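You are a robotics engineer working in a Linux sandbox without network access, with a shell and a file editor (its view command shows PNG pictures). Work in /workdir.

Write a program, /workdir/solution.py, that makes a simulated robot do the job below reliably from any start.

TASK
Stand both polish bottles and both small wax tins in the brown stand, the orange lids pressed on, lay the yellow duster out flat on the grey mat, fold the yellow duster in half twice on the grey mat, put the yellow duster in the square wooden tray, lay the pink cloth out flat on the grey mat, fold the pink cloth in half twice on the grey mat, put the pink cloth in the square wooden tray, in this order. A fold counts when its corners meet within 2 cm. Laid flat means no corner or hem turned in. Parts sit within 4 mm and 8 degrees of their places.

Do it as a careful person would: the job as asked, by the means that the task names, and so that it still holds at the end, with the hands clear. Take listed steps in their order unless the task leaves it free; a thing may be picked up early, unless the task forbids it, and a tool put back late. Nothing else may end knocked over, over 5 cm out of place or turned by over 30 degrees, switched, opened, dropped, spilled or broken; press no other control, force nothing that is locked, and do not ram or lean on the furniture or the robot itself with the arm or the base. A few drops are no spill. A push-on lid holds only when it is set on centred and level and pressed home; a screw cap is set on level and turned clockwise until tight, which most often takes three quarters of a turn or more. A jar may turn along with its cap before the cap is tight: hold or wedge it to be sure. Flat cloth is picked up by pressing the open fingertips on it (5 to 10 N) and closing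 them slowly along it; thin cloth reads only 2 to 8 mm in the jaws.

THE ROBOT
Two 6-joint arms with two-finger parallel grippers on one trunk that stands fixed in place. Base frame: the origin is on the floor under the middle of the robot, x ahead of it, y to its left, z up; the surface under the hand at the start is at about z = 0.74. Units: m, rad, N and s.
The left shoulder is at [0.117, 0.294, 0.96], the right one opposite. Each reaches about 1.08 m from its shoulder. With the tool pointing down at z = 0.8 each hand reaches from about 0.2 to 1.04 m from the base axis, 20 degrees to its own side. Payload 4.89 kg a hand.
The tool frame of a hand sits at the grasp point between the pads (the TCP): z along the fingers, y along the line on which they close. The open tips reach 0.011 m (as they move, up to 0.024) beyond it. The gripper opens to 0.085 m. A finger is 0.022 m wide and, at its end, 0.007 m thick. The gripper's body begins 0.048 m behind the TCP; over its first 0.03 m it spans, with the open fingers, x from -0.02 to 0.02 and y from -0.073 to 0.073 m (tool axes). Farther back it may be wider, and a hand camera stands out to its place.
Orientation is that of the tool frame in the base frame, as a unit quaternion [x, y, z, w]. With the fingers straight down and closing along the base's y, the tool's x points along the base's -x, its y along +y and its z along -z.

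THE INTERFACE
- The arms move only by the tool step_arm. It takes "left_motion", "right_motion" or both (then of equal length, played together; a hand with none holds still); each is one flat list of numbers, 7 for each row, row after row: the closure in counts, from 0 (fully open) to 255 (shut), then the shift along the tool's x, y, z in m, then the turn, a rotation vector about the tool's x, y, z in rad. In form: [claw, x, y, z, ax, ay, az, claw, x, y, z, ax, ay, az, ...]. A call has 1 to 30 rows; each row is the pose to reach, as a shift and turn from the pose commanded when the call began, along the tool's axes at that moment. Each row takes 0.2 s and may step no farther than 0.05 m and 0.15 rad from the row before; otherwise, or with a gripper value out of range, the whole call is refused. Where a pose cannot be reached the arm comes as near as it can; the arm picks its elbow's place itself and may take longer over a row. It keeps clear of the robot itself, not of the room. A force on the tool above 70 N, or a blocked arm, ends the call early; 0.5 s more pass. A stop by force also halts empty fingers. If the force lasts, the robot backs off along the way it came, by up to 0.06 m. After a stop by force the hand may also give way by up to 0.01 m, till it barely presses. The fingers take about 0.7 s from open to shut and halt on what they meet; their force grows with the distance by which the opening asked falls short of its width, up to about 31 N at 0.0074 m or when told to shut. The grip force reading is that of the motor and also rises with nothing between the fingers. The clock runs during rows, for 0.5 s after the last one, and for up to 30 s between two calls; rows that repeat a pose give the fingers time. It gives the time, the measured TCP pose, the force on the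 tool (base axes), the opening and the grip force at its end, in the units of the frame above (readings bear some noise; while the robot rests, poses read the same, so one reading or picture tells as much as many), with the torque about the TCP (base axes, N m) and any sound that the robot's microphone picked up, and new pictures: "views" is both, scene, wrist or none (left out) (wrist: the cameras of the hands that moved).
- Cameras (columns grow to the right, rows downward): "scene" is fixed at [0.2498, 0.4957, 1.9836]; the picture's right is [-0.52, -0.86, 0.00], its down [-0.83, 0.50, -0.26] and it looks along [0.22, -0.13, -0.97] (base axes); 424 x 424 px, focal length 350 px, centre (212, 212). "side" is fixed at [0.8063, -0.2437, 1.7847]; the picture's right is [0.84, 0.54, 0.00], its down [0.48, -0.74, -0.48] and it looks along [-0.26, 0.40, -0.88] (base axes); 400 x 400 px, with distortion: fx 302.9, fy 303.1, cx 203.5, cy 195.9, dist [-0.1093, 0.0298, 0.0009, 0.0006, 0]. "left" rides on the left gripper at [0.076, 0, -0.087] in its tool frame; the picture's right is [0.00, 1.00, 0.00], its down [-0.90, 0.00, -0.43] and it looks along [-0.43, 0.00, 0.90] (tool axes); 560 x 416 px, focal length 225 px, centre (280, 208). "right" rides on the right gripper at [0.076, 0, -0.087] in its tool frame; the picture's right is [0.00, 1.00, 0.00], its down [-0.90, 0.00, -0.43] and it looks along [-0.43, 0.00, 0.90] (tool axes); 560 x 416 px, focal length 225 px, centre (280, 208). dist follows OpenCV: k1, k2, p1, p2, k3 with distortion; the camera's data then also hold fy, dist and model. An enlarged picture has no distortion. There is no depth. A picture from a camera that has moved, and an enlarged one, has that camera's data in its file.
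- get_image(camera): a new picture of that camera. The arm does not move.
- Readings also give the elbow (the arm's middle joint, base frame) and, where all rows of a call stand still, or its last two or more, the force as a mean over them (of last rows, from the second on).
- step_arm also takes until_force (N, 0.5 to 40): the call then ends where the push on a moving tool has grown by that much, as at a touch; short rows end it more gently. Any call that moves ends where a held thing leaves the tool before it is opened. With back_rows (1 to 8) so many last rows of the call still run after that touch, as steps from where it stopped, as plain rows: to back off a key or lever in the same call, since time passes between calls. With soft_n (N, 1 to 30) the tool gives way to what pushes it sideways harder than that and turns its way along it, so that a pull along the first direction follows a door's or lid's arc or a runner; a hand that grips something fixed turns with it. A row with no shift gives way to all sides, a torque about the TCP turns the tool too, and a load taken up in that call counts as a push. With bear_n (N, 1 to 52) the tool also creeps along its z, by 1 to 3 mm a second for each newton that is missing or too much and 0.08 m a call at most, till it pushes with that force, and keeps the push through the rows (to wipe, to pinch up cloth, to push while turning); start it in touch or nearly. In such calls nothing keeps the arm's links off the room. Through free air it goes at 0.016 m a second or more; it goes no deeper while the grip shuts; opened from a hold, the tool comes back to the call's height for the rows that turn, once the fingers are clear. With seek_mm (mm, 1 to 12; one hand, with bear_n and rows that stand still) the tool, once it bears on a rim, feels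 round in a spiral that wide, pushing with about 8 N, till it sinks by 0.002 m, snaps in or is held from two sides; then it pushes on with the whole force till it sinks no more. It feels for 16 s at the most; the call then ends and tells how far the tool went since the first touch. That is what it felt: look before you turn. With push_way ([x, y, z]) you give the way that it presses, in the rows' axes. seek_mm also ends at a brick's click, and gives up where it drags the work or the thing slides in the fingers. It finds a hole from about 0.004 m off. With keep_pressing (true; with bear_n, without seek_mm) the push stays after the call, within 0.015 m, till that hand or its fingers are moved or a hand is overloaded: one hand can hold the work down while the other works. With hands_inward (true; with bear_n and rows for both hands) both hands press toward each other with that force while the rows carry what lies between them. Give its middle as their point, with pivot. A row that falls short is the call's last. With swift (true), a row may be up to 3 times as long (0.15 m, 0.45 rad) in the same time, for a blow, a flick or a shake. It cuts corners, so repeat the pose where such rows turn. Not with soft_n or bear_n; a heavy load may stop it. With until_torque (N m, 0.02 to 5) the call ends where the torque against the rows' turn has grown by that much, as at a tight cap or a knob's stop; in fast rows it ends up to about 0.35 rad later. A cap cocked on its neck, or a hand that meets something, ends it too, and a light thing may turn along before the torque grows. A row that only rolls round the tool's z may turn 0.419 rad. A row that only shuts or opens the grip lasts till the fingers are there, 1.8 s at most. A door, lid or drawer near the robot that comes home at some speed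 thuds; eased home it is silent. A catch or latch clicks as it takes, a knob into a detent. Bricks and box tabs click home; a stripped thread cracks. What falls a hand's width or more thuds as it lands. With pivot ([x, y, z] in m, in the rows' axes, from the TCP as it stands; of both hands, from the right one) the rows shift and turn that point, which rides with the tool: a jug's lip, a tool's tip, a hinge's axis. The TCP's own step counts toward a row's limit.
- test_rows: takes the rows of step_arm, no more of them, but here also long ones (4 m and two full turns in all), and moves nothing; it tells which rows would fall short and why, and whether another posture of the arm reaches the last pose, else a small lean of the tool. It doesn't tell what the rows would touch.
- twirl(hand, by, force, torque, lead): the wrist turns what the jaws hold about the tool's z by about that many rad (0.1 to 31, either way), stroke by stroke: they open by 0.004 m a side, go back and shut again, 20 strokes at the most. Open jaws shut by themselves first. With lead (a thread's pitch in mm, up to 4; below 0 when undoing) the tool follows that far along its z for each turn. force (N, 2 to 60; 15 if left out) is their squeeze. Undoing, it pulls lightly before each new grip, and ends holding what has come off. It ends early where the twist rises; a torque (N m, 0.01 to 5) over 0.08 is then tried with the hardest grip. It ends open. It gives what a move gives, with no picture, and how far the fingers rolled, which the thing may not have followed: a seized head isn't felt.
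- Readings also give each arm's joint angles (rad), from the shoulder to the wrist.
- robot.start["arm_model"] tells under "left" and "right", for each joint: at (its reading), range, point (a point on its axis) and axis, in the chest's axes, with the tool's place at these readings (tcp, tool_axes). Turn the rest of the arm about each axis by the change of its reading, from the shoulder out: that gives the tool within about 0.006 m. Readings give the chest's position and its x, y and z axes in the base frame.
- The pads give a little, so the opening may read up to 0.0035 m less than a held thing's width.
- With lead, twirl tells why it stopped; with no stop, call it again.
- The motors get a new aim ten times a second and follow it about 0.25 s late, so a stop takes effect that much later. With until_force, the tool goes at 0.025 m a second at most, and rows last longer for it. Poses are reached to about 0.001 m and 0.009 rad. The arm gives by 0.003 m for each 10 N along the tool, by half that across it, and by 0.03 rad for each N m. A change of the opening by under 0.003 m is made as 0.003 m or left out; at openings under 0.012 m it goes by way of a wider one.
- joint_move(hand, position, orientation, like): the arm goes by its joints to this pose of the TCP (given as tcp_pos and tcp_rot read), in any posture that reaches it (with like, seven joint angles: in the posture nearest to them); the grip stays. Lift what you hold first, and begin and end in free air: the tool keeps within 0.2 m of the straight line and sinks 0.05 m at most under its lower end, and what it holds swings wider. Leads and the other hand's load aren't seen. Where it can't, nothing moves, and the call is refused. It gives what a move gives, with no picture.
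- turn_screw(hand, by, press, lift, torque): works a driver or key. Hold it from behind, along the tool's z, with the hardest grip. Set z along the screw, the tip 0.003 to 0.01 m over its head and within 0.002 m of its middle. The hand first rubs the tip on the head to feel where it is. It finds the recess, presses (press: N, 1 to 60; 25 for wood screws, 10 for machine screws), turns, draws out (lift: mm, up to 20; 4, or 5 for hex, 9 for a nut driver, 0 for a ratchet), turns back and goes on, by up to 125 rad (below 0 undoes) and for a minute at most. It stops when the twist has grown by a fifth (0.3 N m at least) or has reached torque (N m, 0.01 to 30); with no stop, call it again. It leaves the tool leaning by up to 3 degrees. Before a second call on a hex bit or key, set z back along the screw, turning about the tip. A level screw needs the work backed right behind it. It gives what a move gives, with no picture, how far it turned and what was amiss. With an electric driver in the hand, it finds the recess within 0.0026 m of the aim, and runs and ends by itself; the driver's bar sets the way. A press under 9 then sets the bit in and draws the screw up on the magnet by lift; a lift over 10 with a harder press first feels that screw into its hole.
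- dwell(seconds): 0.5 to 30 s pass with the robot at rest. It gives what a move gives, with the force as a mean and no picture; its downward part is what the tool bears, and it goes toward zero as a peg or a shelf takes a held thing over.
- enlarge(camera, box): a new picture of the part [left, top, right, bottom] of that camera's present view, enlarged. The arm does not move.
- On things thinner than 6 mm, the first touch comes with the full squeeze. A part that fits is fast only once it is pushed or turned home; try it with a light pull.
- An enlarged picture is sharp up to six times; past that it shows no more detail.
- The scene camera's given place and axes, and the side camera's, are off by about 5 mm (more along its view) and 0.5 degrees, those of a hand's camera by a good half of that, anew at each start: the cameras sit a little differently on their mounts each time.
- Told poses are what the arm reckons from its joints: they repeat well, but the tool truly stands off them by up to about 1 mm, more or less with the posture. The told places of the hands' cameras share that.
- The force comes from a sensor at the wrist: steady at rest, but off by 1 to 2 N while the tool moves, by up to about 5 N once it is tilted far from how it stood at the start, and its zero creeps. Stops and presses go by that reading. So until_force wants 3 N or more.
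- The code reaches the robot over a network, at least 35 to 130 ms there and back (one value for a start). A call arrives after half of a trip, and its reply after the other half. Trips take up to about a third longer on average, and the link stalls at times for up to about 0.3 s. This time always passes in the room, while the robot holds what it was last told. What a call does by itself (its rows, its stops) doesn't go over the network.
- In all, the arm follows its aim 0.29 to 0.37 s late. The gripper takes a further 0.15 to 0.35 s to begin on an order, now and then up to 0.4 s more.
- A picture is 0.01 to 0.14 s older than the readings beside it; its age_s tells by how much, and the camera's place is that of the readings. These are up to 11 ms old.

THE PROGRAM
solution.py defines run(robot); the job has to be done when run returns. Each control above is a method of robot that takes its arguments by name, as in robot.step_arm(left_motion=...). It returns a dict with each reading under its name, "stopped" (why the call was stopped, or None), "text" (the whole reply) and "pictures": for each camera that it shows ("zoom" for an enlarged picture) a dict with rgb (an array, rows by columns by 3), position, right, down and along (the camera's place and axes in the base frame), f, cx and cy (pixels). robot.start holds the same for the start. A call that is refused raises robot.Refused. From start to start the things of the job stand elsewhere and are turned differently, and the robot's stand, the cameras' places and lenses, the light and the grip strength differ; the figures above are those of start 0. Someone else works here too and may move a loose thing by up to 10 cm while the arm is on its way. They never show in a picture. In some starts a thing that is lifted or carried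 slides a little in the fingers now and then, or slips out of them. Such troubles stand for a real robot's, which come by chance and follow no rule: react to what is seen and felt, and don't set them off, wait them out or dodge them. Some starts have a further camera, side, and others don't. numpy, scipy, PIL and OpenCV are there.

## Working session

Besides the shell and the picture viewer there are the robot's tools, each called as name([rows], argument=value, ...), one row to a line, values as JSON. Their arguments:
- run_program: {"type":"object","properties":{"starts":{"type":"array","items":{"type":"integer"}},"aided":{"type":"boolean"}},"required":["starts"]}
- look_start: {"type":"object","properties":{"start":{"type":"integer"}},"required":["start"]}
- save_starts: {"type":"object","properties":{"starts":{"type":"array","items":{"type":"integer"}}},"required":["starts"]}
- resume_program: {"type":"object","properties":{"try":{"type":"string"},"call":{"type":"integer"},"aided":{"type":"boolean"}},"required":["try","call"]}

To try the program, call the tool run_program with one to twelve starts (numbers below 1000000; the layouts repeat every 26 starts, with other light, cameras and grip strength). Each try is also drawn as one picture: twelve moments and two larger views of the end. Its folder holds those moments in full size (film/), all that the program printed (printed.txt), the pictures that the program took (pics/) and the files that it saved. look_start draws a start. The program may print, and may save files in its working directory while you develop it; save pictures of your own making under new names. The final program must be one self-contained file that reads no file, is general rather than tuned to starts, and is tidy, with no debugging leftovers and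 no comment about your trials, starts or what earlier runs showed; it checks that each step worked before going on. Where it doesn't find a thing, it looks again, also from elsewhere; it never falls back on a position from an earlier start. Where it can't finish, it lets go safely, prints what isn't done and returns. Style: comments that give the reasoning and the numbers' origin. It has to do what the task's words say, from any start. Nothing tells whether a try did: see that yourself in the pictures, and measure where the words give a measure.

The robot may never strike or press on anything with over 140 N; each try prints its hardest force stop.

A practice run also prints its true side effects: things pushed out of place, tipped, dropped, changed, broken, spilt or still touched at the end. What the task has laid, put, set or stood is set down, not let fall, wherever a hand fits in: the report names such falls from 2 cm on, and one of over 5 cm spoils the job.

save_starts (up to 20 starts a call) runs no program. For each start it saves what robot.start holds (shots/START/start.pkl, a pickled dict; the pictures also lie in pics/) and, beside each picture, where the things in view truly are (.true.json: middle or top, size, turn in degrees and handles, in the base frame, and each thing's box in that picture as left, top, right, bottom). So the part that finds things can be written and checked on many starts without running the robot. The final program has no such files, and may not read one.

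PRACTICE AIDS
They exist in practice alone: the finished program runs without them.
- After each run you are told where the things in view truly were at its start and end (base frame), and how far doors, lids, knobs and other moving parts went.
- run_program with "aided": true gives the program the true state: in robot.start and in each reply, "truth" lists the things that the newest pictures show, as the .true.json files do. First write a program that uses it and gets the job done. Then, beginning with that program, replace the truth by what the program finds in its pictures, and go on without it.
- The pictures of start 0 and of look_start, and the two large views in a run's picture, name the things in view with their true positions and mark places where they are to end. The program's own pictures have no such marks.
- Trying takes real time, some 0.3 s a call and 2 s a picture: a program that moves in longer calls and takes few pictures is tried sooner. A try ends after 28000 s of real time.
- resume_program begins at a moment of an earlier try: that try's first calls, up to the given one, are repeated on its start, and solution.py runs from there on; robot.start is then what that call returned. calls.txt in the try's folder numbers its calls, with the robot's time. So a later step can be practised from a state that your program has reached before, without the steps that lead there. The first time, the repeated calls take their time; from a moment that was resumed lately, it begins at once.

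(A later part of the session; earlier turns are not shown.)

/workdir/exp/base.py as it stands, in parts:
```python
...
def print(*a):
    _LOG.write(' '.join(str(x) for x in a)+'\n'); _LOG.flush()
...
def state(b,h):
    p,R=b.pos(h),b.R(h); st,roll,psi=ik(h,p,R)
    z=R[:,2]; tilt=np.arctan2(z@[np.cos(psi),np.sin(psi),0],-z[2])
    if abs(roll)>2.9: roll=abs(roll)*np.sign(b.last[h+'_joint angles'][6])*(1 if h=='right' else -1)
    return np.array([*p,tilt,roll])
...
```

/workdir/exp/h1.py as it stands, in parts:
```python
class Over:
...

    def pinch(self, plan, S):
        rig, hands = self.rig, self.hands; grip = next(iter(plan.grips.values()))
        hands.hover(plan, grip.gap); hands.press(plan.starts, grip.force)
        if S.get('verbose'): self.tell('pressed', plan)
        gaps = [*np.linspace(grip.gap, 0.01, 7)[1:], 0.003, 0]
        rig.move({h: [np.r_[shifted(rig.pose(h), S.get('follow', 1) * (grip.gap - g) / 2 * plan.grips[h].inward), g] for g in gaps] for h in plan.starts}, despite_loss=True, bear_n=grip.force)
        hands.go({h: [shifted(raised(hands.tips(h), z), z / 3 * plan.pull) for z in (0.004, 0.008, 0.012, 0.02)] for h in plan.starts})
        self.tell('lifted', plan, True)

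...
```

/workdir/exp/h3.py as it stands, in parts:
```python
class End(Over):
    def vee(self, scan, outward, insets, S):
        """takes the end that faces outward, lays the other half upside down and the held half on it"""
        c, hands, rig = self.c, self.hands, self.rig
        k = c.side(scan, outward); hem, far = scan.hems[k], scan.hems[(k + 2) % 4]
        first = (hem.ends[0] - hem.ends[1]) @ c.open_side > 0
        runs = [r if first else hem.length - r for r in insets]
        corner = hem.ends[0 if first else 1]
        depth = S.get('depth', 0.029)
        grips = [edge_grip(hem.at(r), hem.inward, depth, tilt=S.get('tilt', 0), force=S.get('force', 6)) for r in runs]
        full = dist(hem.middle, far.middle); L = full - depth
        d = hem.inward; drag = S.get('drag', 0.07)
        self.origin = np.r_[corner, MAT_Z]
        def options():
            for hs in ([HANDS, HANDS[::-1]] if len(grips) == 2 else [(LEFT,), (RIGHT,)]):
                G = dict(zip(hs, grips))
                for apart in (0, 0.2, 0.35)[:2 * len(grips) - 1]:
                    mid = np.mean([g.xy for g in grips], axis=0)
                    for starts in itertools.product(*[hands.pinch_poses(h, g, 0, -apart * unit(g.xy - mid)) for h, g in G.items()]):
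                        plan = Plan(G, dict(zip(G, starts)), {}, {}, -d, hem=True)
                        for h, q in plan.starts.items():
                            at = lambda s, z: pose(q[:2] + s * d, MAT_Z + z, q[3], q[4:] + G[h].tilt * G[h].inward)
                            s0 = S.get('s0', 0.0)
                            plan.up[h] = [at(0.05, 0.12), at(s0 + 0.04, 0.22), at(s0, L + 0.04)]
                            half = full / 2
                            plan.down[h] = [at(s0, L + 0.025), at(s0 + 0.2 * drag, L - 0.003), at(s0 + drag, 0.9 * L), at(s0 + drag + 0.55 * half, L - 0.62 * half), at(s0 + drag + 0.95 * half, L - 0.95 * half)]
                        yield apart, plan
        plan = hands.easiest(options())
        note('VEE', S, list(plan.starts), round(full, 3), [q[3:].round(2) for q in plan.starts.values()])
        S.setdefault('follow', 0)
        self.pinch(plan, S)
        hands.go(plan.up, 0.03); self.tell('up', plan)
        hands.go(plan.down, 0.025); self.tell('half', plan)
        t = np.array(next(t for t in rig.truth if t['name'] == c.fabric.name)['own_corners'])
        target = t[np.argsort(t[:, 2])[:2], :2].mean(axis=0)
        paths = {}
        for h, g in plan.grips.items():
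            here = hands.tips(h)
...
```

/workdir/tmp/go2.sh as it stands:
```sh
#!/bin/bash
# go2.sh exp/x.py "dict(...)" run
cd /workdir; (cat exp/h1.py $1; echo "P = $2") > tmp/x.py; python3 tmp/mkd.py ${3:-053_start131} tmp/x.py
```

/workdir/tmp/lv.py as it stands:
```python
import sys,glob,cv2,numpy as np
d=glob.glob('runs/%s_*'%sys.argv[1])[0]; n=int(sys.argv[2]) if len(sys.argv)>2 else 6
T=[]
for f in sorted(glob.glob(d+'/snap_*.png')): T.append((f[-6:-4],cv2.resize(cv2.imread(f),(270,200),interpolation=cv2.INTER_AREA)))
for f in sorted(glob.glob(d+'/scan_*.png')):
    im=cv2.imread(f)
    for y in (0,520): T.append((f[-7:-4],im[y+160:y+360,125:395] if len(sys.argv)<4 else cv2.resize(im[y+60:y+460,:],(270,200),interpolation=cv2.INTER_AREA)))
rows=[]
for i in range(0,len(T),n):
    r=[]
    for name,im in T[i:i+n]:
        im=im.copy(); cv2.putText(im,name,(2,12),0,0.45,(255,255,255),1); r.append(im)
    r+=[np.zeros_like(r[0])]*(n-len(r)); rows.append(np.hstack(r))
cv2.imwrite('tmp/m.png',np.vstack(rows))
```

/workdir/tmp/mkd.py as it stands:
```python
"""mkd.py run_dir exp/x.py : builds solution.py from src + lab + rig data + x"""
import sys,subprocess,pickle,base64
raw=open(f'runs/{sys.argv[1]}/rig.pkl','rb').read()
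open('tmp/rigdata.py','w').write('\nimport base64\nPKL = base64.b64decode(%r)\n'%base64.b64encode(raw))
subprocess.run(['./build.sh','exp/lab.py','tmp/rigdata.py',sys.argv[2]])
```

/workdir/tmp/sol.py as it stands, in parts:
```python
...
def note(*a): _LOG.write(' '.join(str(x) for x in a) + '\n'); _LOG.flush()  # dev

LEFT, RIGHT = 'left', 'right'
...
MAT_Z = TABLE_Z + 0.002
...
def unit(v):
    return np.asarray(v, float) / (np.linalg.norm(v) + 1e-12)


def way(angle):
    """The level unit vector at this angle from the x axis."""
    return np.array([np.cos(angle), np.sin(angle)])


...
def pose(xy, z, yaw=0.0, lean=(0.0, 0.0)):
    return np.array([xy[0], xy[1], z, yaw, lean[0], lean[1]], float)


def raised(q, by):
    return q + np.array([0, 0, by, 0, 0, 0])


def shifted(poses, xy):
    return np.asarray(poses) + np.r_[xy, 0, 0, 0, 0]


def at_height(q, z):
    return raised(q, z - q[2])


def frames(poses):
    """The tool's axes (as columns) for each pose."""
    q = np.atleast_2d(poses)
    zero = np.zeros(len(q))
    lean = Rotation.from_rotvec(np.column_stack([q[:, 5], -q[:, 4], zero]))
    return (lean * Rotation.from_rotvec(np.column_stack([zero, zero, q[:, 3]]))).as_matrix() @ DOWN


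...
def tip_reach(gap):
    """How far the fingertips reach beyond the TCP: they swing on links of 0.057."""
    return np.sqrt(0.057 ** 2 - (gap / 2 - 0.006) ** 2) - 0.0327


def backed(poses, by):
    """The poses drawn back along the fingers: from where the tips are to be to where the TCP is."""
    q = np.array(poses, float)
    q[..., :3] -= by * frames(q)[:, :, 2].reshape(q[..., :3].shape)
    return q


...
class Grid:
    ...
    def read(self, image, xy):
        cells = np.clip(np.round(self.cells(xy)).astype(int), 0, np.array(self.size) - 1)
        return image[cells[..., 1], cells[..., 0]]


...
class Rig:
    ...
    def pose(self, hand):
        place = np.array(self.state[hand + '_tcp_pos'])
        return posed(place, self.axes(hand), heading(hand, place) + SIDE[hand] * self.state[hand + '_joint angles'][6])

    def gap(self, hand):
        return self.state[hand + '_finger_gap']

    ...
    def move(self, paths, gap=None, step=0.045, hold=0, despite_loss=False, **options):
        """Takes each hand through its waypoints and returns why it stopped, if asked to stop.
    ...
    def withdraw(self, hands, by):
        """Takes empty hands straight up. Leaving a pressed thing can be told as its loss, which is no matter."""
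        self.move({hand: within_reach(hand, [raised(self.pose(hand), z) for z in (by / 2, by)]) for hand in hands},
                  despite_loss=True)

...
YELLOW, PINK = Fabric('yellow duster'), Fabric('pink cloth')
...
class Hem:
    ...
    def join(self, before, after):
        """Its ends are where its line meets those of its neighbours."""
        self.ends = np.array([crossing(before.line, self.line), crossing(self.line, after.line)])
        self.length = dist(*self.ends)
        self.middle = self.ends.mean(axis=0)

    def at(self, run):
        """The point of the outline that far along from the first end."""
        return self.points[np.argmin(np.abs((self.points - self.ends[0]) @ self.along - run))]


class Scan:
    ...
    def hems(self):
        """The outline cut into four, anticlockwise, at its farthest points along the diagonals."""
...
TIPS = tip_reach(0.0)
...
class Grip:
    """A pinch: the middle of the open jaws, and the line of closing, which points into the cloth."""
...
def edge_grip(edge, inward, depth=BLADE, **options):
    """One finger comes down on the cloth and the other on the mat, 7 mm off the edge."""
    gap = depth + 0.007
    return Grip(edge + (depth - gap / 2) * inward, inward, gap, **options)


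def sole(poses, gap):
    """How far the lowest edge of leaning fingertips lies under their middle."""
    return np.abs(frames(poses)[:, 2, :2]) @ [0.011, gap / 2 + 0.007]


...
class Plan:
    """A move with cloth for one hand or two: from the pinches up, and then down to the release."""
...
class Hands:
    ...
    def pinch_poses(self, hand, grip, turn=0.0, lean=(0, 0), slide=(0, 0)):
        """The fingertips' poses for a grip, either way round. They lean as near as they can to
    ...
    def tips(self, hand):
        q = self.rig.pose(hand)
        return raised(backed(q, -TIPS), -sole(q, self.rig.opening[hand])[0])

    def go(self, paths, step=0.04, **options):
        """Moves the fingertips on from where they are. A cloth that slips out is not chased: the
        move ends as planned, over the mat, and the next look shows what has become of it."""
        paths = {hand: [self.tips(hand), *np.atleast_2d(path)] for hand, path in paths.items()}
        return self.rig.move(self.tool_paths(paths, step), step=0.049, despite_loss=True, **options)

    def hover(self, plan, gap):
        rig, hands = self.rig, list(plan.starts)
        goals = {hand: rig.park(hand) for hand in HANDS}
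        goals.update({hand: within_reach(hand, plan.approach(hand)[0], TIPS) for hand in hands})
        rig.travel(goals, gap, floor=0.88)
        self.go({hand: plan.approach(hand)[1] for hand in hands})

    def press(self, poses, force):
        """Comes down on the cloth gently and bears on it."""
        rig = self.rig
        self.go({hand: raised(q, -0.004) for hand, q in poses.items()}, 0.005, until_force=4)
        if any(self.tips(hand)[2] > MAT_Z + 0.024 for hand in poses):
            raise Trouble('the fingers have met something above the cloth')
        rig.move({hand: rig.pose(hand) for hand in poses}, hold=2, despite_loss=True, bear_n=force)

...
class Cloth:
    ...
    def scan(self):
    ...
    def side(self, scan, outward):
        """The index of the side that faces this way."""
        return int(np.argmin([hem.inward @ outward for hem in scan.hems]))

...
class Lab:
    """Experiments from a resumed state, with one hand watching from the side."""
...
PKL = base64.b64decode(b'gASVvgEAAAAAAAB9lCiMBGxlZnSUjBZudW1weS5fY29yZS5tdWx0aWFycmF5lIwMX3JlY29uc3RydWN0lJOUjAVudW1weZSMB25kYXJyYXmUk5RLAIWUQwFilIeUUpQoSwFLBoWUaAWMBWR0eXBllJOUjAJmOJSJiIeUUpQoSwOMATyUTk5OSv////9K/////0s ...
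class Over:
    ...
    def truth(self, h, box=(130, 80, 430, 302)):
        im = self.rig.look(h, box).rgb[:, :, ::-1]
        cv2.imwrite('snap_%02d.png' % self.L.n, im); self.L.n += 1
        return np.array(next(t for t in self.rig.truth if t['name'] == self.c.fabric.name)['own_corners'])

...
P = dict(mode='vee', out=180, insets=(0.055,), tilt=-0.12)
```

```bash
cd /workdir; grep -n -A6 "def tip_reach" src/*.py; cat > exp/h4.py <<'E'


class Probe(Over):
    def close(self, starts, grips, S):
        rig, hands = self.rig, self.hands
        g0, h0, force = next(iter(grips.values())).gap, S.get('h', 0.0), S.get('force', 6)
        def rows(h, gaps, up=0.0, follow=S.get('follow', 0)):
            gn = rig.opening[h]
            mid = backed(rig.pose(h), -tip_reach(gn)); low = mid[2] - sole(mid, gn)[0]
            out = []
            for g in gaps:
                q = shifted(mid, follow * (gn - g) / 2 * grips[h].inward)
                q[4:] += h0 * (1 / (max(g, S.get('least', 0.008)) + 0.007) - 1 / (max(gn, S.get('least', 0.008)) + 0.007)) * grips[h].inward
                q[2] = low + sole(q, g)[0] + up
                out.append(np.r_[backed(q, tip_reach(g)), g])
            return out
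        stop = S.get('stop', 0.0)
        n = int((g0 - max(stop, 0.008)) / S.get('rate', 0.004)) + 2
        rig.move({h: rows(h, [*np.linspace(g0, max(stop, 0.008), n)[1:], *([] if stop else [0.003, 0, 0])]) for h in starts}, despite_loss=True, bear_n=force)
        note('   closed', [(rig.gap(h), rig.force(h)[2], np.round(rig.state[h + '_ft_torque'], 2).tolist(), round(float(hands.tips(h)[2] - MAT_Z), 4)) for h in starts])
        if stop:
            if S.get('look'): self.truth(list(starts)[0], (190, 150, 370, 284))
            up = 0.0005 * force + S.get('ease', 0.001)
            rig.move({h: [np.r_[raised(rig.pose(h), up), gap] for gap in (stop, stop, 0, 0)] for h in starts}, despite_loss=True)

    def probe(self, scan, S):
        c, hands, rig = self.c, self.hands, self.rig
        hem = scan.hems[c.side(scan, way(np.radians(S['side'])))]
        first = (hem.ends[0] - hem.ends[1]) @ c.open_side > 0
        run = S['at'] if first else hem.length - S['at']
        if 'gap' in S:
            grip = Grip(hem.at(hem.length / 2) + S['at'] * hem.inward, hem.along, S['gap'], S.get('force', 6))
        else:
            depth = S['depth']
            grip = edge_grip(hem.at(run), hem.inward, depth, tilt=-S.get('h', 0) / (depth + 0.014), force=S.get('force', 6))
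        poses = hands.pinch_poses(LEFT, grip)
        q = max(poses, key=lambda q: frames(q)[0][:2, 0] @ (grip.xy - scan.middle) - np.linalg.norm(q[4:]))
        plan = Plan({LEFT: grip}, {LEFT: q}, {}, {}, grip.inward)
        self.origin = np.r_[grip.xy, MAT_Z]
        hands.hover(plan, grip.gap)
        lower = raised(q, tip_reach(grip.gap) - TIPS)
        hands.press({LEFT: lower}, grip.force)
        note('PROBE', S, 'torque', np.round(rig.state['left_ft_torque'], 2), rig.force(LEFT)[2])
        self.close(plan.starts, plan.grips, S)
        hands.go({LEFT: [raised(hands.tips(LEFT), z) for z in (0.004, 0.008, 0.012, 0.025, 0.04)]})
        t = self.truth(LEFT, (150, 110, 410, 303))
        note('   lifted', rig.gap(LEFT), ((t - self.origin) * 1000).round().astype(int).tolist())
        hands.go({LEFT: at_height(hands.tips(LEFT), MAT_Z + 0.004)}, 0.01)
        rig.move({LEFT: [np.r_[raised(rig.pose(LEFT), tip_reach(g) - TIPS), g] for g in np.linspace(0.012, grip.gap, 6)]}, despite_loss=True, bear_n=3)
        rig.withdraw([LEFT], 0.06)


def run(robot):
    L = Lab(robot, PKL, YELLOW, (0.575, 0.385)); rig, hands, c = L.rig, L.hands, L.c
    o = Probe(L); c.open_side = way(-np.pi / 2)
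    for S in P['probes']:
        if S.get('scan', 1): scan = c.scan()
        o.probe(scan, S)
    c.scan()
E
tmp/go2.sh exp/h4.py "dict(probes=[dict(side=180, at=0.03, depth=0.036, h=0.002, follow=1), dict(side=0, at=0.03, depth=0.045, h=0.002, stop=0.02, look=1, follow=1), dict(side=270, at=0.02, gap=0.075, stop=0.03, look=1)])" 037_start113
```

```text
src/10_arms.py:124:def tip_reach(gap):
src/10_arms.py-125-    """How far the fingertips reach beyond the TCP: they swing on links of 0.057."""
src/10_arms.py-126-    return np.sqrt(0.057 ** 2 - (gap / 2 - 0.006) ** 2) - 0.0327
src/10_arms.py-127-
src/10_arms.py-128-
src/10_arms.py-129-def backed(poses, by):
src/10_arms.py-130-    """The poses drawn back along the fingers: from where the tips are to be to where the TCP is."""
```

resume_program(try="037_start113", call=267, aided=true)

```text
start 113: the program ran to its end; ended at 571 s after 71 calls; force stops 0; side effects: none; picture: runs/057_start113/film.png
truly, at the start (base frame, m): small wax tin middle [0.36, 0.072, 0.758], turned 33.0 degrees; polish bottle middle [0.481, 0.022, 0.783], turned -169.0 degrees; small wax tin middle [0.563, 0.095, 0.758], turned -160.0 degrees; polish bottle middle [0.541, -0.034, 0.783], turned -99.0 degrees; orange tin lid middle [0.469, 0.096, 0.747], turned 127.0 degrees; orange tin lid middle [0.432, -0.102, 0.747], turned 65.0 degrees; yellow duster middle [0.475, 0.861, 0.761], its own corners [[0.472, 0.739, 0.743], [0.523, 0.826, 0.741], [0.427, 0.95, 0.755], [0.488, 0.778, 0.763]], 19% lying open; grey mat top [0.655, 0.405, 0.742], turned -90.0 degrees; cloth tray top [0.831, -0.023, 0.747], turned -90.0 degrees; pink cloth middle [0.726, 0.82, 0.763], its own corners [[0.723, 0.935, 0.751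], [0.726, 0.842, 0.741], [0.691, 0.797, 0.767], [0.702, 0.894, 0.742]], 24% lying open; brown polish stand middle [0.64, -0.006, 0.755], turned -90.0 degrees; square wooden tray middle [0.831, -0.023, 0.757], turned -90.0 degrees
truly, at the end (base frame, m): small wax tin middle [0.641, 0.086, 0.772], turned 33.0 degrees; polish bottle middle [0.641, -0.048, 0.797], turned -170.0 degrees; small wax tin middle [0.641, 0.016, 0.772], turned -82.0 degrees; polish bottle middle [0.64, -0.106, 0.797], turned -103.0 degrees; orange tin lid middle [0.642, 0.016, 0.787], turned 125.0 degrees; orange tin lid middle [0.641, 0.086, 0.786], turned 68.0 degrees; yellow duster middle [0.573, 0.367, 0.747], its own corners [[0.686, 0.274, 0.744], [0.449, 0.295, 0.756], [0.45, 0.292, 0.744], [0.684, 0.281, 0.743]], 46% lying open; grey mat top [0.655, 0.405, 0.742], turned -90.0 degrees; cloth tray top [0.831, -0.023, 0.747], turned -90.0 degrees; pink cloth middle [0.726, 0.82, 0.763], its own corners [[0.723, 0.935, 0.751], [0.726, 0.842, 0.741], [0.691, 0.797, 0.767], [0.702, 0.894, 0.742]], 24% lying open; brown polish stand middle [0.64, -0.006, 0.755], turned -90.0 degrees; square wooden tray middle [0.831, -0.023, 0.757], turned -90.0 degrees; orange t-shirt middle [0.605, -0.344, 0.752], its own corners (two of the hem, then the upper outer ends) [[0.411, -0.341, 0.745], [0.407, -0.354, 0.765], [0.559, -0.426, 0.759], [0.554, -0.264, 0.759]], the middle of its top edge [0.715, -0.358, 0.759], 37% lying open
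```

```bash
cd /workdir; cat runs/057_*/log.txt; python3 tmp/lv.py 057 4 x
```

```text
scan y 1 468.1 15 area 0.0459 open 0.51 e1 11 e2 300 [0.93, 0.12, 0.17, 0.48] [[0.724, 0.304, 0.745], [0.43, 0.314, 0.745], [0.424, 0.321, 0.745], [0.72, 0.314, 0.743]]
PROBE {'side': 180, 'at': 0.03, 'depth': 0.036, 'h': 0.002, 'follow': 1} torque [-0.07 -0.14  0.01] 4.66
   closed [(0.0057, np.float64(6.2), [-0.1, -0.04, -0.01], 0.0008)]
   lifted 0.0053 [[279, -37, 3], [17, -14, 59], [18, -21, 39], [275, -28, 1]]
scan y 2 499.6 99 area 0.0450 open 0.49 e1 18 e2 287 [1.0, 0.06, 0.23, 0.02] [[0.72, 0.302, 0.745], [0.436, 0.317, 0.761], [0.434, 0.32, 0.743], [0.716, 0.311, 0.743]]
PROBE {'side': 0, 'at': 0.03, 'depth': 0.045, 'h': 0.002, 'stop': 0.02, 'look': 1, 'follow': 1} torque [-0.07  0.13  0.01] 4.33
   closed [(0.0191, np.float64(4.8), [-0.08, 0.09, 0.01], 0.0001)]
   lifted 0.0088 [[-2, -24, 42], [-261, -24, 14], [-266, -17, 1], [-11, -21, 41]]
scan y 3 531.8 182 area 0.0442 open 0.49 e1 16 e2 282 [0.0, 0.05, 0.08, 0.11] [[0.716, 0.303, 0.747], [0.439, 0.311, 0.757], [0.434, 0.317, 0.743], [0.704, 0.307, 0.743]]
PROBE {'side': 270, 'at': 0.02, 'gap': 0.075, 'stop': 0.03, 'look': 1} torque [ 0.01 -0.06  0.01] 3.88
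   closed [(0.0292, np.float64(6.5), [-0.03, 0.07, -0.01], 0.002)]
   lifted 0.0036 [[112, -51, 2], [-76, -40, 13], [-93, -34, 1], [109, -43, 1]]
scan y 4 570.9 308 area 0.0413 open 0.46 e1 12 e2 238 [0.2, 0.12, 1.0, 0.74] [[0.686, 0.274, 0.744], [0.449, 0.295, 0.756], [0.45, 0.292, 0.744], [0.684, 0.281, 0.743]]
```

View /workdir/tmp/m.png

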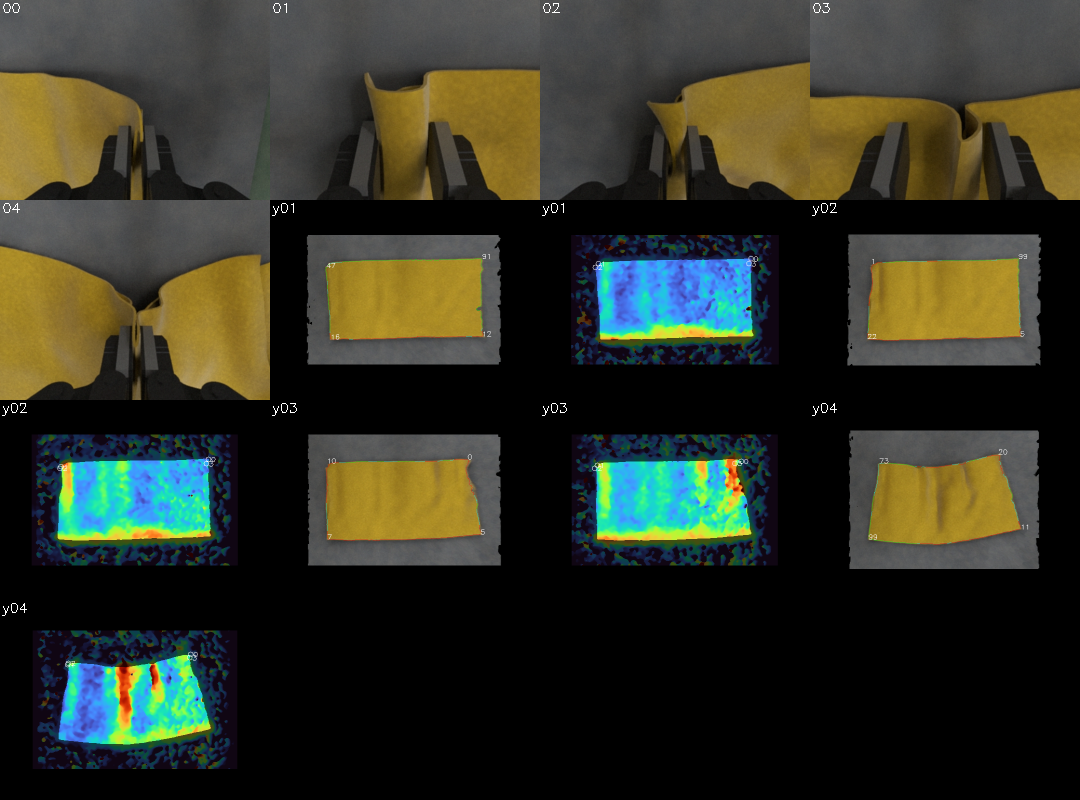

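```bash
cd /workdir; python3 - <<'E'
s=open('exp/h4.py').read()
close=s[s.index('    def close('):s.index('    def probe(')]
h=open('exp/h1.py').read()
a=h.index("        gaps = [*np.linspace(grip.gap, 0.01, 7)"); b=h.index("        hands.go({h: [shifted(raised(hands.tips(h), z), z / 3")
h=h[:a]+"        self.close(plan.starts, plan.grips, S)\n"+h[b:]
h=h.replace("    def pinch(self, plan, S):",close+"    def pinch(self, plan, S):")
h=h.replace("tilt=S.get('tilt', 0)","tilt=-S.get('h', 0) / (depth + 0.014)")
open('exp/h1.py','w').write(h)
t=open('exp/h3.py').read().replace("tilt=S.get('tilt', 0)","tilt=-S.get('h', 0) / (depth + 0.014)").replace("setdefault('follow', 0)","setdefault('follow', 1)")
open('exp/h3.py','w').write(t)
E
tmp/go2.sh exp/h3.py "dict(mode='flip', out=0, insets=(0.016, 0.125), depth=0.036, h=0.002, tip=0.75, z=0.016, short=0.004)" 037_start113
```

```text
(no output)
```

resume_program(try="037_start113", call=267, aided=true)

```text
start 113: the program ran to its end; ended at 512 s after 40 calls; force stops 0; side effects: none; picture: runs/058_start113/film.png
truly, at the start (base frame, m): small wax tin middle [0.36, 0.072, 0.758], turned 33.0 degrees; polish bottle middle [0.481, 0.022, 0.783], turned -169.0 degrees; small wax tin middle [0.563, 0.095, 0.758], turned -160.0 degrees; polish bottle middle [0.541, -0.034, 0.783], turned -99.0 degrees; orange tin lid middle [0.469, 0.096, 0.747], turned 127.0 degrees; orange tin lid middle [0.432, -0.102, 0.747], turned 65.0 degrees; yellow duster middle [0.475, 0.861, 0.761], its own corners [[0.472, 0.739, 0.743], [0.523, 0.826, 0.741], [0.427, 0.95, 0.755], [0.488, 0.778, 0.763]], 19% lying open; grey mat top [0.655, 0.405, 0.742], turned -90.0 degrees; cloth tray top [0.831, -0.023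, 0.747], turned -90.0 degrees; pink cloth middle [0.726, 0.82, 0.763], its own corners [[0.723, 0.935, 0.751], [0.726, 0.842, 0.741], [0.691, 0.797, 0.767], [0.702, 0.894, 0.742]], 24% lying open; brown polish stand middle [0.64, -0.006, 0.755], turned -90.0 degrees; square wooden tray middle [0.831, -0.023, 0.757], turned -90.0 degrees
truly, at the end (base frame, m): small wax tin middle [0.641, 0.086, 0.772], turned 33.0 degrees; polish bottle middle [0.641, -0.048, 0.797], turned -170.0 degrees; small wax tin middle [0.641, 0.016, 0.772], turned -82.0 degrees; polish bottle middle [0.64, -0.106, 0.797], turned -103.0 degrees; orange tin lid middle [0.642, 0.016, 0.787], turned 125.0 degrees; orange tin lid middle [0.641, 0.086, 0.786], turned 68.0 degrees; yellow duster middle [0.511, 0.394, 0.748], its own corners [[0.46, 0.309, 0.763], [0.437, 0.318, 0.743], [0.431, 0.325, 0.743], [0.559, 0.426, 0.762]], 26% lying open; grey mat top [0.655, 0.405, 0.742], turned -90.0 degrees; cloth tray top [0.831, -0.023, 0.747], turned -90.0 degrees; pink cloth middle [0.726, 0.82, 0.763], its own corners [[0.723, 0.935, 0.751], [0.726, 0.842, 0.741], [0.691, 0.797, 0.767], [0.702, 0.894, 0.742]], 24% lying open; brown polish stand middle [0.64, -0.006, 0.755], turned -90.0 degrees; square wooden tray middle [0.831, -0.023, 0.757], turned -90.0 degrees; orange t-shirt middle [0.605, -0.344, 0.752], its own corners (two of the hem, then the upper outer ends) [[0.411, -0.341, 0.745], [0.407, -0.354, 0.765], [0.559, -0.426, 0.759], [0.554, -0.264, 0.759]], the middle of its top edge [0.715, -0.358, 0.759], 37% lying open
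```

```bash
cd /workdir; cat runs/058_*/log.txt; python3 tmp/lv.py 058 4 x
```

```text
scan y 1 468.1 15 area 0.0461 open 0.51 e1 11 e2 300 [0.84, 0.48, 0.22, 0.6] [[0.724, 0.304, 0.745], [0.43, 0.314, 0.745], [0.424, 0.321, 0.745], [0.72, 0.314, 0.743]]
  plans 12 0.17
OVER {'mode': 'flip', 'out': array([-0.9978,  0.067 ]), 'insets': (0.016, 0.125), 'depth': 0.036, 'h': 0.002, 'tip': 0.75, 'z': 0.016, 'short': 0.004, 'follow': 1} ['right', 'left'] [-1.    0.02] [array([ 1.56, -0.03,  0.55]), array([-1.58, -0.04,  0.  ])]
   closed [(0.0023, np.float64(5.6), [0.21, 0.0, -0.04], -0.0005), (0.0032, np.float64(4.1), [0.07, 0.04, -0.02], 0.0004)]
@ lifted 482.8 [0.0023, 0.0032] tips [[-257, 53, 16], [-253, -53, 18]] c [[-258, 69, 17], [-12, 62, 3], [-5, 55, 3], [-288, 45, 6]]
@ laid 488.5 [0.0023, 0.0032] tips [[-39, 56, 16], [-43, -53, 15]] c [[-42, 72, 21], [-10, 63, 3], [-3, 56, 3], [-123, -47, 36]]
@ opened 490.2 [0.0304, 0.03] tips [[-38, 56, 10], [-43, -54, 16]] c [[-47, 69, 18], [-10, 63, 3], [-3, 56, 3], [-131, -47, 20]]
@ stroked 493.6 [0.0304, 0.03] tips [[-5, 57, -1], [-11, -54, -1]] c [[-36, 72, 19], [-9, 63, 2], [-3, 56, 2], [-129, -47, 20]]
@ gone 494.8 [0.0304, 0.03] tips [[-5, 57, 59], [-10, -53, 59]] c [[-33, 72, 21], [-9, 63, 1], [-3, 56, 1], [-129, -47, 20]]
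scan y 2 512.1 158 area 0.0231 open 0.26 e1 153 e2 164 [0.0, 0.01, 0.0, 0.03] [[0.46, 0.309, 0.763], [0.437, 0.318, 0.743], [0.431, 0.325, 0.743], [0.559, 0.426, 0.762]]
```

View /workdir/tmp/m.png

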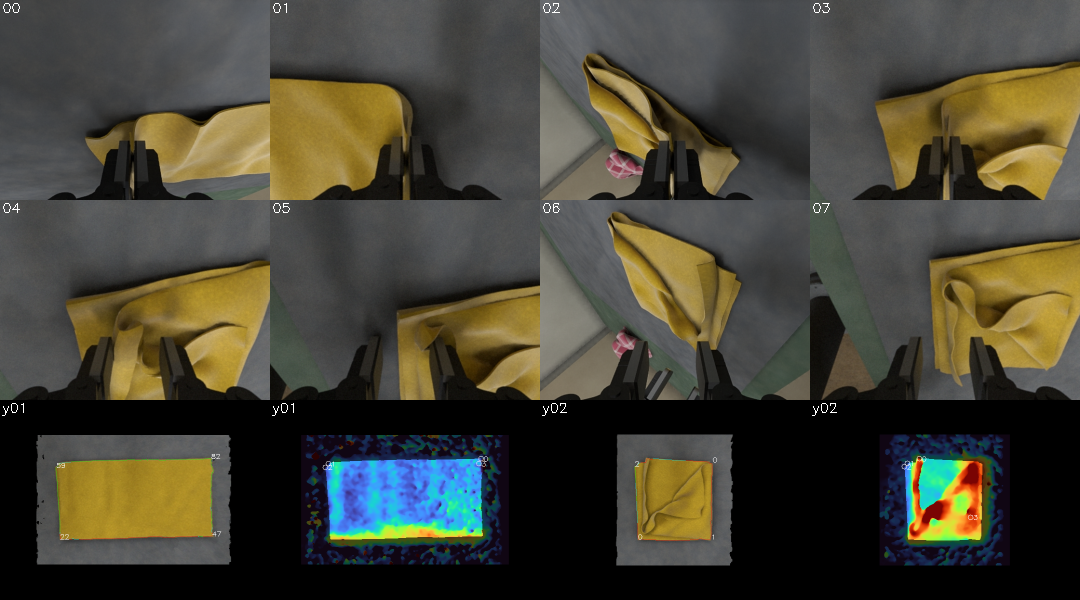

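```bash
cd /workdir; tmp/go2.sh exp/h3.py "dict(mode='vee', out=180, insets=(0.06,), depth=0.038, h=0.002)" 037_start113
```

```text
(no output)
```

resume_program(try="037_start113", call=267, aided=true)

```text
start 113: the program ran to its end; ended at 511 s after 39 calls; force stops 0; side effects: none; picture: runs/059_start113/film.png
truly, at the start (base frame, m): small wax tin middle [0.36, 0.072, 0.758], turned 33.0 degrees; polish bottle middle [0.481, 0.022, 0.783], turned -169.0 degrees; small wax tin middle [0.563, 0.095, 0.758], turned -160.0 degrees; polish bottle middle [0.541, -0.034, 0.783], turned -99.0 degrees; orange tin lid middle [0.469, 0.096, 0.747], turned 127.0 degrees; orange tin lid middle [0.432, -0.102, 0.747], turned 65.0 degrees; yellow duster middle [0.475, 0.861, 0.761], its own corners [[0.472, 0.739, 0.743], [0.523, 0.826, 0.741], [0.427, 0.95, 0.755], [0.488, 0.778, 0.763]], 19% lying open; grey mat top [0.655, 0.405, 0.742], turned -90.0 degrees; cloth tray top [0.831, -0.023, 0.747], turned -90.0 degrees; pink cloth middle [0.726, 0.82, 0.763], its own corners [[0.723, 0.935, 0.751], [0.726, 0.842, 0.741], [0.691, 0.797, 0.767], [0.702, 0.894, 0.742]], 24% lying open; brown polish stand middle [0.64, -0.006, 0.755], turned -90.0 degrees; square wooden tray middle [0.831, -0.023, 0.757], turned -90.0 degrees
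truly, at the end (base frame, m): small wax tin middle [0.641, 0.086, 0.772], turned 33.0 degrees; polish bottle middle [0.641, -0.048, 0.797], turned -170.0 degrees; small wax tin middle [0.641, 0.016, 0.772], turned -82.0 degrees; polish bottle middle [0.64, -0.106, 0.797], turned -103.0 degrees; orange tin lid middle [0.642, 0.016, 0.787], turned 125.0 degrees; orange tin lid middle [0.641, 0.086, 0.786], turned 68.0 degrees; yellow duster middle [0.534, 0.36, 0.749], its own corners [[0.464, 0.282, 0.743], [0.462, 0.303, 0.746], [0.459, 0.311, 0.746], [0.454, 0.295, 0.743]], 27% lying open; grey mat top [0.655, 0.405, 0.742], turned -90.0 degrees; cloth tray top [0.831, -0.023, 0.747], turned -90.0 degrees; pink cloth middle [0.726, 0.82, 0.763], its own corners [[0.723, 0.935, 0.751], [0.726, 0.842, 0.741], [0.691, 0.797, 0.767], [0.702, 0.894, 0.742]], 24% lying open; brown polish stand middle [0.64, -0.006, 0.755], turned -90.0 degrees; square wooden tray middle [0.831, -0.023, 0.757], turned -90.0 degrees; orange t-shirt middle [0.605, -0.344, 0.752], its own corners (two of the hem, then the upper outer ends) [[0.411, -0.341, 0.745], [0.407, -0.354, 0.765], [0.559, -0.426, 0.759], [0.554, -0.264, 0.759]], the middle of its top edge [0.715, -0.358, 0.759], 37% lying open
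```

```bash
cd /workdir; cat runs/059_*/log.txt; python3 tmp/lv.py 059 4 x
```

```text
scan y 1 468.1 14 area 0.0459 open 0.51 e1 11 e2 300 [0.98, 0.0, 0.1, 0.23, 0.59] [[0.724, 0.304, 0.745], [0.43, 0.314, 0.745], [0.424, 0.321, 0.745], [0.72, 0.314, 0.743]]
  plans 4 0.18
VEE {'mode': 'vee', 'out': 180, 'insets': (0.06,), 'depth': 0.038, 'h': 0.002} ['left'] 0.294 [array([ 1.5 ,  0.04, -0.  ])]
   closed [(0.0036, np.float64(4.7), [-0.07, -0.05, 0.0], 0.0006)]
@ lifted 482.5 [0.0036] tips [[-31, -60, 19]] c [[-296, -14, 3], [-10, -30, 23], [-13, -32, 24], [-291, -23, 1]]
@ up 485.5 [0.0036] tips [[-17, -59, 296]] c [[-18, 21, 37], [5, -41, 302], [1, -36, 297], [-12, 8, 35]]
@ half 489.3 [0.0036] tips [[-225, -59, 116]] c [[-41, 25, 1], [-204, -39, 123], [-207, -34, 118], [-31, 12, 1]]
@ laid 493.1 [0.0036] tips [[-37, -61, 19]] c [[-5, 6, 1], [-17, -37, 24], [-19, -35, 22], [5, -6, 1]]
@ opened 494.7 [0.0456] tips [[-37, -61, 19]] c [[-5, 6, 1], [-12, -16, 5], [-3, -29, 17], [5, -6, 1]]
@ stroked 498.2 [0.0456] tips [[-1, -60, 2]] c [[-5, 6, 1], [0, -17, 5], [2, -23, 4], [6, -6, 1]]
@ gone 499.5 [0.0456] tips [[0, -60, 61]] c [[-5, 6, 1], [-2, -15, 4], [2, -22, 4], [6, -6, 1]]
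scan y 2 511.3 160 area 0.0224 open 0.27 e1 16 e2 30 [0.09, 0.0, 0.0, 0.04, 0.0] [[0.464, 0.282, 0.743], [0.462, 0.303, 0.746], [0.459, 0.311, 0.746], [0.454, 0.295, 0.743]]
```

View /workdir/tmp/m.png

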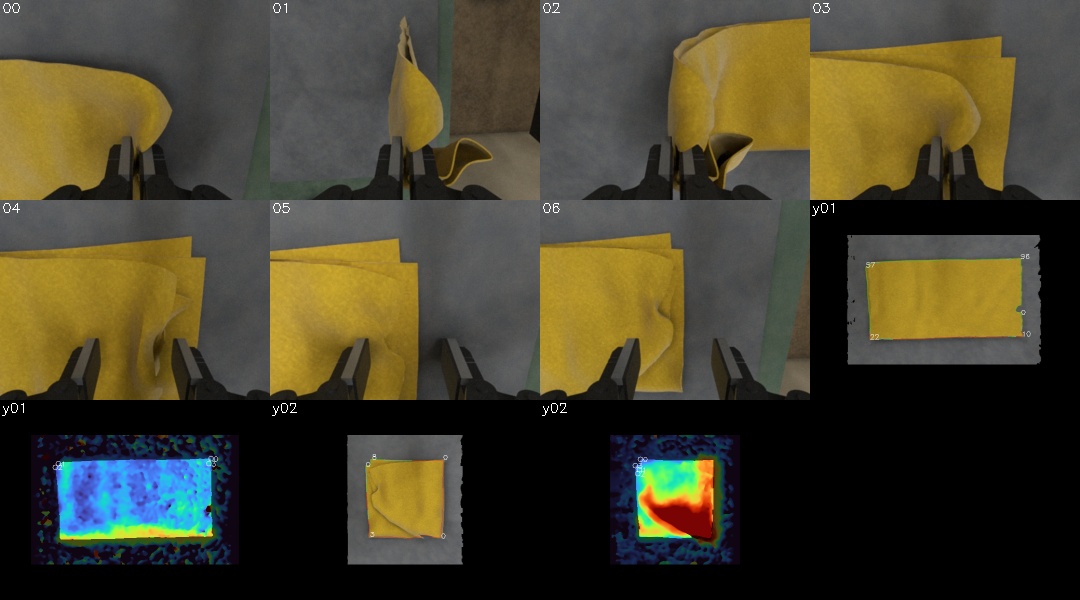

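```bash
cd /workdir; cat > tmp/g2.py <<'E'
import sys,glob,re,ast,numpy as np
for d in sorted(glob.glob('runs/%s_*'%sys.argv[1])):
    L=open(d+'/log.txt').read().replace('array','').split('\n'); last=None; hist=[]
    for i,l in enumerate(L):
        if l.startswith('scan'):
            last=l
        if re.match('PAIR|ONE|IRON|DRAG|NUDGE|UNFOLD',l):
            w=l.split()[0]
            if w=='PAIR':
                lif=next((s for s in L[i:i+12] if s.startswith('  lifted')),None)
                w=('F' if 'flip' in l else 'P')+('/'.join('%d'%(x[0]*1e4) for x in ast.literal_eval(lif[lif.index('['):])) if lif else '')
            hist.append(w if w[0] in 'FP' else w[0].lower())
        if l.startswith('FOLD1'):
            j=next((k for k in range(i+1,len(L)) if L[k].startswith('scan')),None)
            if j is None: continue
            C=lambda s: np.array(ast.literal_eval(s[s.index('[['):]))
            a,b=C(last),C(L[j])
            pairs=min([((0,1),(3,2)),((0,3),(1,2))],key=lambda p:max(np.linalg.norm(b[x]-b[y]) for x,y in p))
            pull=np.array([float(x) for x in re.search(r'\[([^\]]*)\]',l).group(1).split()])
            o=[]
            for x,y in pairs:
                e=(b[x]-b[y])*1000; o.append('(%3d %3d z%2d/%2d)'%(e[0],-e[1]*np.sign(pull[1]),(b[x,2]-.742)*1000,(b[y,2]-.742)*1000))
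            print(d[-3:],last.split()[1]+last.split()[2],'z',((a[:,2]-.742)*1000).round().astype(int)[[pairs[0][0],pairs[0][1],pairs[1][0],pairs[1][1]]],*o,l.split()[2],' '.join(hist[-7:])); hist=[]
E
python3 tmp/g2.py 053
```

```text
119 y13 z [13  1 14  1] ( -4  -6 z14/ 1) (  6  -5 z15/ 1) 1.1 i i i P11/23 i F108/23 d
119 y28 z [ 3  2  1 14] (-10  -3 z 4/ 6) ( -1   6 z 9/19) 0.9 d i i P23/23 d i n
120 y4 z [1 1 4 1] (-12  11 z 1/ 3) ( -8   3 z 1/ 1) 0.9 o o P23/23
120 y13 z [ 1 10  1  1] (-11   4 z 7/10) ( -6  -1 z 2/ 2) 0.9 o P23/23 o P28/23 d d i
121 y5 z [5 1 1 1] (  5   5 z 1/ 6) (  0   1 z 6/ 7) 0.9 o P27/20 P23/27 d
121 p4 z [10  9  1  1] (  4  15 z 1/13) (  2   4 z11/11) 0.9 o P23/23 P23/23
122 y9 z [ 1 14  7  1] (-15   8 z 1/16) ( -2   5 z 1/ 5) 1.1 o P32/27 d d i d d
122 p6 z [ 1  1 16  2] (  3  -7 z 3/ 2) ( 10 -12 z17/ 1) 1.1 o P20/23 d i n
123 y10 z [ 1 15 11  1] (-12   6 z 7/18) (-20 -25 z 1/ 1) 0.9 P20/28 o P28/20 d d i i
123 p6 z [2 9 1 1] ( -2   2 z25/ 8) (  0  -3 z 7/ 6) 0.9 o P23/20 d i P23/23
123 p17 z [ 1 12 15  6] (  6  -2 z 8/ 7) ( 10 -11 z18/ 1) 0.9 P23/23 d d i F23/20 d i
124 y19 z [12 17 18 10] (  7   6 z25/ 1) (  7 -12 z22/ 1) 1.1 d d d i i i i
124 p5 z [6 9 7 1] (  7  10 z 1/13) ( -4   6 z 1/ 3) 1.1 o P23/28 P23/28 d
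125 y7 z [6 1 3 6] ( -9   0 z 5/ 5) (-11   5 z 1/ 6) 0.9 o n P28/23 d i P28/23
125 y13 z [ 3 12  6  1] (  8  -3 z12/ 6) (  5   0 z10/ 4) 0.9 u o P36/20 P23/28 d
125 p9 z [ 7 10  1  1] (  7  10 z 1/12) (  0   5 z10/11) 0.9 i i i i i i n
126 y9 z [ 1  1 11  7] (  3  -5 z 7/ 5) ( 12  -9 z17/ 3) 1.1 P0/23 P27/19 F0/19 F19/19 d i n
126 p9 z [10  1 10  1] (  1  -4 z12/ 2) (  8  -5 z14/11) 1.1 P23/23 F84/19 d d n n P23/23
127 y7 z [ 1  1 17  5] (  5  -6 z 3/ 1) (-11 -11 z20/ 1) 1.1 o o P108/27 P23/23 d i
127 y26 z [ 1  2 17  6] ( 12  -5 z 4/10) ( 21 -11 z22/ 1) 1.1 i i F20/27 d d i i
129 y8 z [ 1 11  1  1] (  7  -2 z 1/10) (  1 -11 z 3/ 1) 0.0 o o P28/19 F19/23 d d i
131 y4 z [9 1 1 4] (  6   5 z 3/ 8) ( 11  -2 z 1/ 4) 1.1 o P28/28 P28/26
131 p7 z [7 1 1 1] ( -4   6 z 1/ 3) (-16  -5 z 9/ 8) 1.1 o P26/0 o P28/0 P32/19 P28/26
131 p14 z [4 2 1 6] ( -1  -5 z 8/ 1) (  1  -3 z 8/ 7) 1.1 u o n o P26/19 P26/28
136 y12 z [14 14  8  1] (  4  -2 z16/ 1) ( -9  -4 z10/ 2) 1.1 d i i d d i n
136 p6 z [14  1  7  1] ( 15  -2 z17/12) ( 12 -10 z 8/ 1) 1.1 o P25/25 F25/25 d i
```

```bash
cd /workdir; python3 - <<'E'
t=open('exp/h3.py').read()
t=t.replace("for apart in (0, 0.2, 0.35)[:2 * len(grips) - 1]:","for apart in (0, 0.33, 0.44, 0.55)[:3 * len(grips) - 2]:")
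t=t.replace("-apart * unit(g.xy - mid)) for h, g in G.items()]):\n                        plan = Plan(G, dict(zip(G, starts)), {}, {}, -d","-apart * (g is grips[-1]) * unit(g.xy - mid)) for h, g in G.items()]):\n                        plan = Plan(G, dict(zip(G, starts)), {}, {}, -d")
open('exp/h3.py','w').write(t)
E
grep -n "g is grips" exp/h3.py | wc -l; tmp/go2.sh exp/h3.py "dict(mode='vee', out=180, insets=(0.026, 0.135), depth=0.036, h=0.002, s0=-0.03)" 037_start113
```

```text
1
```

resume_program(try="037_start113", call=267, aided=true)

```text
start 113: the program ran to its end; ended at 517 s after 43 calls; force stops 0; side effects: none; picture: runs/060_start113/film.png
truly, at the start (base frame, m): small wax tin middle [0.36, 0.072, 0.758], turned 33.0 degrees; polish bottle middle [0.481, 0.022, 0.783], turned -169.0 degrees; small wax tin middle [0.563, 0.095, 0.758], turned -160.0 degrees; polish bottle middle [0.541, -0.034, 0.783], turned -99.0 degrees; orange tin lid middle [0.469, 0.096, 0.747], turned 127.0 degrees; orange tin lid middle [0.432, -0.102, 0.747], turned 65.0 degrees; yellow duster middle [0.475, 0.861, 0.761], its own corners [[0.472, 0.739, 0.743], [0.523, 0.826, 0.741], [0.427, 0.95, 0.755], [0.488, 0.778, 0.763]], 19% lying open; grey mat top [0.655, 0.405, 0.742], turned -90.0 degrees; cloth tray top [0.831, -0.023, 0.747], turned -90.0 degrees; pink cloth middle [0.726, 0.82, 0.763], its own corners [[0.723, 0.935, 0.751], [0.726, 0.842, 0.741], [0.691, 0.797, 0.767], [0.702, 0.894, 0.742]], 24% lying open; brown polish stand middle [0.64, -0.006, 0.755], turned -90.0 degrees; square wooden tray middle [0.831, -0.023, 0.757], turned -90.0 degrees
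truly, at the end (base frame, m): small wax tin middle [0.641, 0.086, 0.772], turned 33.0 degrees; polish bottle middle [0.641, -0.048, 0.797], turned -170.0 degrees; small wax tin middle [0.641, 0.016, 0.772], turned -82.0 degrees; polish bottle middle [0.64, -0.106, 0.797], turned -103.0 degrees; orange tin lid middle [0.642, 0.016, 0.787], turned 125.0 degrees; orange tin lid middle [0.641, 0.086, 0.786], turned 68.0 degrees; yellow duster middle [0.495, 0.408, 0.748], its own corners [[0.433, 0.319, 0.743], [0.424, 0.341, 0.76], [0.426, 0.35, 0.751], [0.421, 0.337, 0.743]], 28% lying open; grey mat top [0.655, 0.405, 0.742], turned -90.0 degrees; cloth tray top [0.831, -0.023, 0.747], turned -90.0 degrees; pink cloth middle [0.726, 0.82, 0.763], its own corners [[0.723, 0.935, 0.751], [0.726, 0.842, 0.741], [0.691, 0.797, 0.767], [0.702, 0.894, 0.742]], 24% lying open; brown polish stand middle [0.64, -0.006, 0.755], turned -90.0 degrees; square wooden tray middle [0.831, -0.023, 0.757], turned -90.0 degrees; orange t-shirt middle [0.605, -0.344, 0.752], its own corners (two of the hem, then the upper outer ends) [[0.411, -0.341, 0.745], [0.407, -0.354, 0.765], [0.559, -0.426, 0.759], [0.554, -0.264, 0.759]], the middle of its top edge [0.715, -0.358, 0.759], 37% lying open
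```

```bash
cd /workdir; cat runs/060_*/log.txt; python3 tmp/lv.py 060 4 x
```

```text
scan y 1 468.1 15 area 0.0459 open 0.51 e1 11 e2 300 [1.0, 0.0, 0.0, 0.02, 0.41, 0.71] [[0.724, 0.304, 0.745], [0.43, 0.314, 0.745], [0.424, 0.321, 0.745], [0.72, 0.314, 0.743]]
  plans 24 1.32
VEE {'mode': 'vee', 'out': 180, 'insets': (0.026, 0.135), 'depth': 0.036, 'h': 0.002, 's0': -0.03} ['right', 'left'] 0.294 [array([ 1.5 ,  0.04, -0.  ]), array([-1.64,  0.01, -0.44])]
   closed [(0.0036, np.float64(5.7), [0.03, 0.0, -0.02], 0.0003), (0.0044, np.float64(7.8), [-0.05, 0.06, -0.11], 0.0)]
@ lifted 483.1 [0.0036, 0.004] tips [[-29, -26, 17], [-28, -136, 19]] c [[-292, -13, 3], [-26, -17, 37], [-28, -17, 25], [-288, -21, 1]]
@ up 486.2 [0.0036, 0.004] tips [[16, -27, 298], [16, -135, 298]] c [[7, -13, 32], [16, -19, 318], [16, -18, 306], [15, -29, 31]]
@ half 490.0 [0.0036, 0.004] tips [[-195, -26, 119], [-193, -135, 119]] c [[-1, -15, 1], [-193, -16, 138], [-195, -16, 127], [9, -34, 1]]
@ laid 493.8 [0.0036, 0.004] tips [[-36, -27, 19], [-36, -136, 18]] c [[-10, 11, 1], [-33, -17, 39], [-35, -16, 27], [3, -7, 1]]
@ opened 495.5 [0.0437, 0.0433] tips [[-36, -27, 17], [-36, -136, 18]] c [[-10, 11, 1], [-23, -11, 34], [-14, -18, 21], [3, -6, 1]]
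@ stroked 499.1 [0.0437, 0.0433] tips [[1, -27, 0], [0, -137, 1]] c [[-12, 14, 1], [-1, -7, 16], [-1, -17, 8], [2, -3, 1]]
@ gone 500.3 [0.0437, 0.0433] tips [[0, -27, 60], [1, -136, 61]] c [[-12, 14, 1], [-1, -7, 18], [-2, -16, 9], [2, -3, 1]]
scan y 2 516.5 189 area 0.0244 open 0.28 e1 22 e2 33 [0.0, 0.0, 0.0, 0.01, 0.0] [[0.433, 0.319, 0.743], [0.424, 0.341, 0.76], [0.426, 0.35, 0.751], [0.421, 0.337, 0.743]]
```

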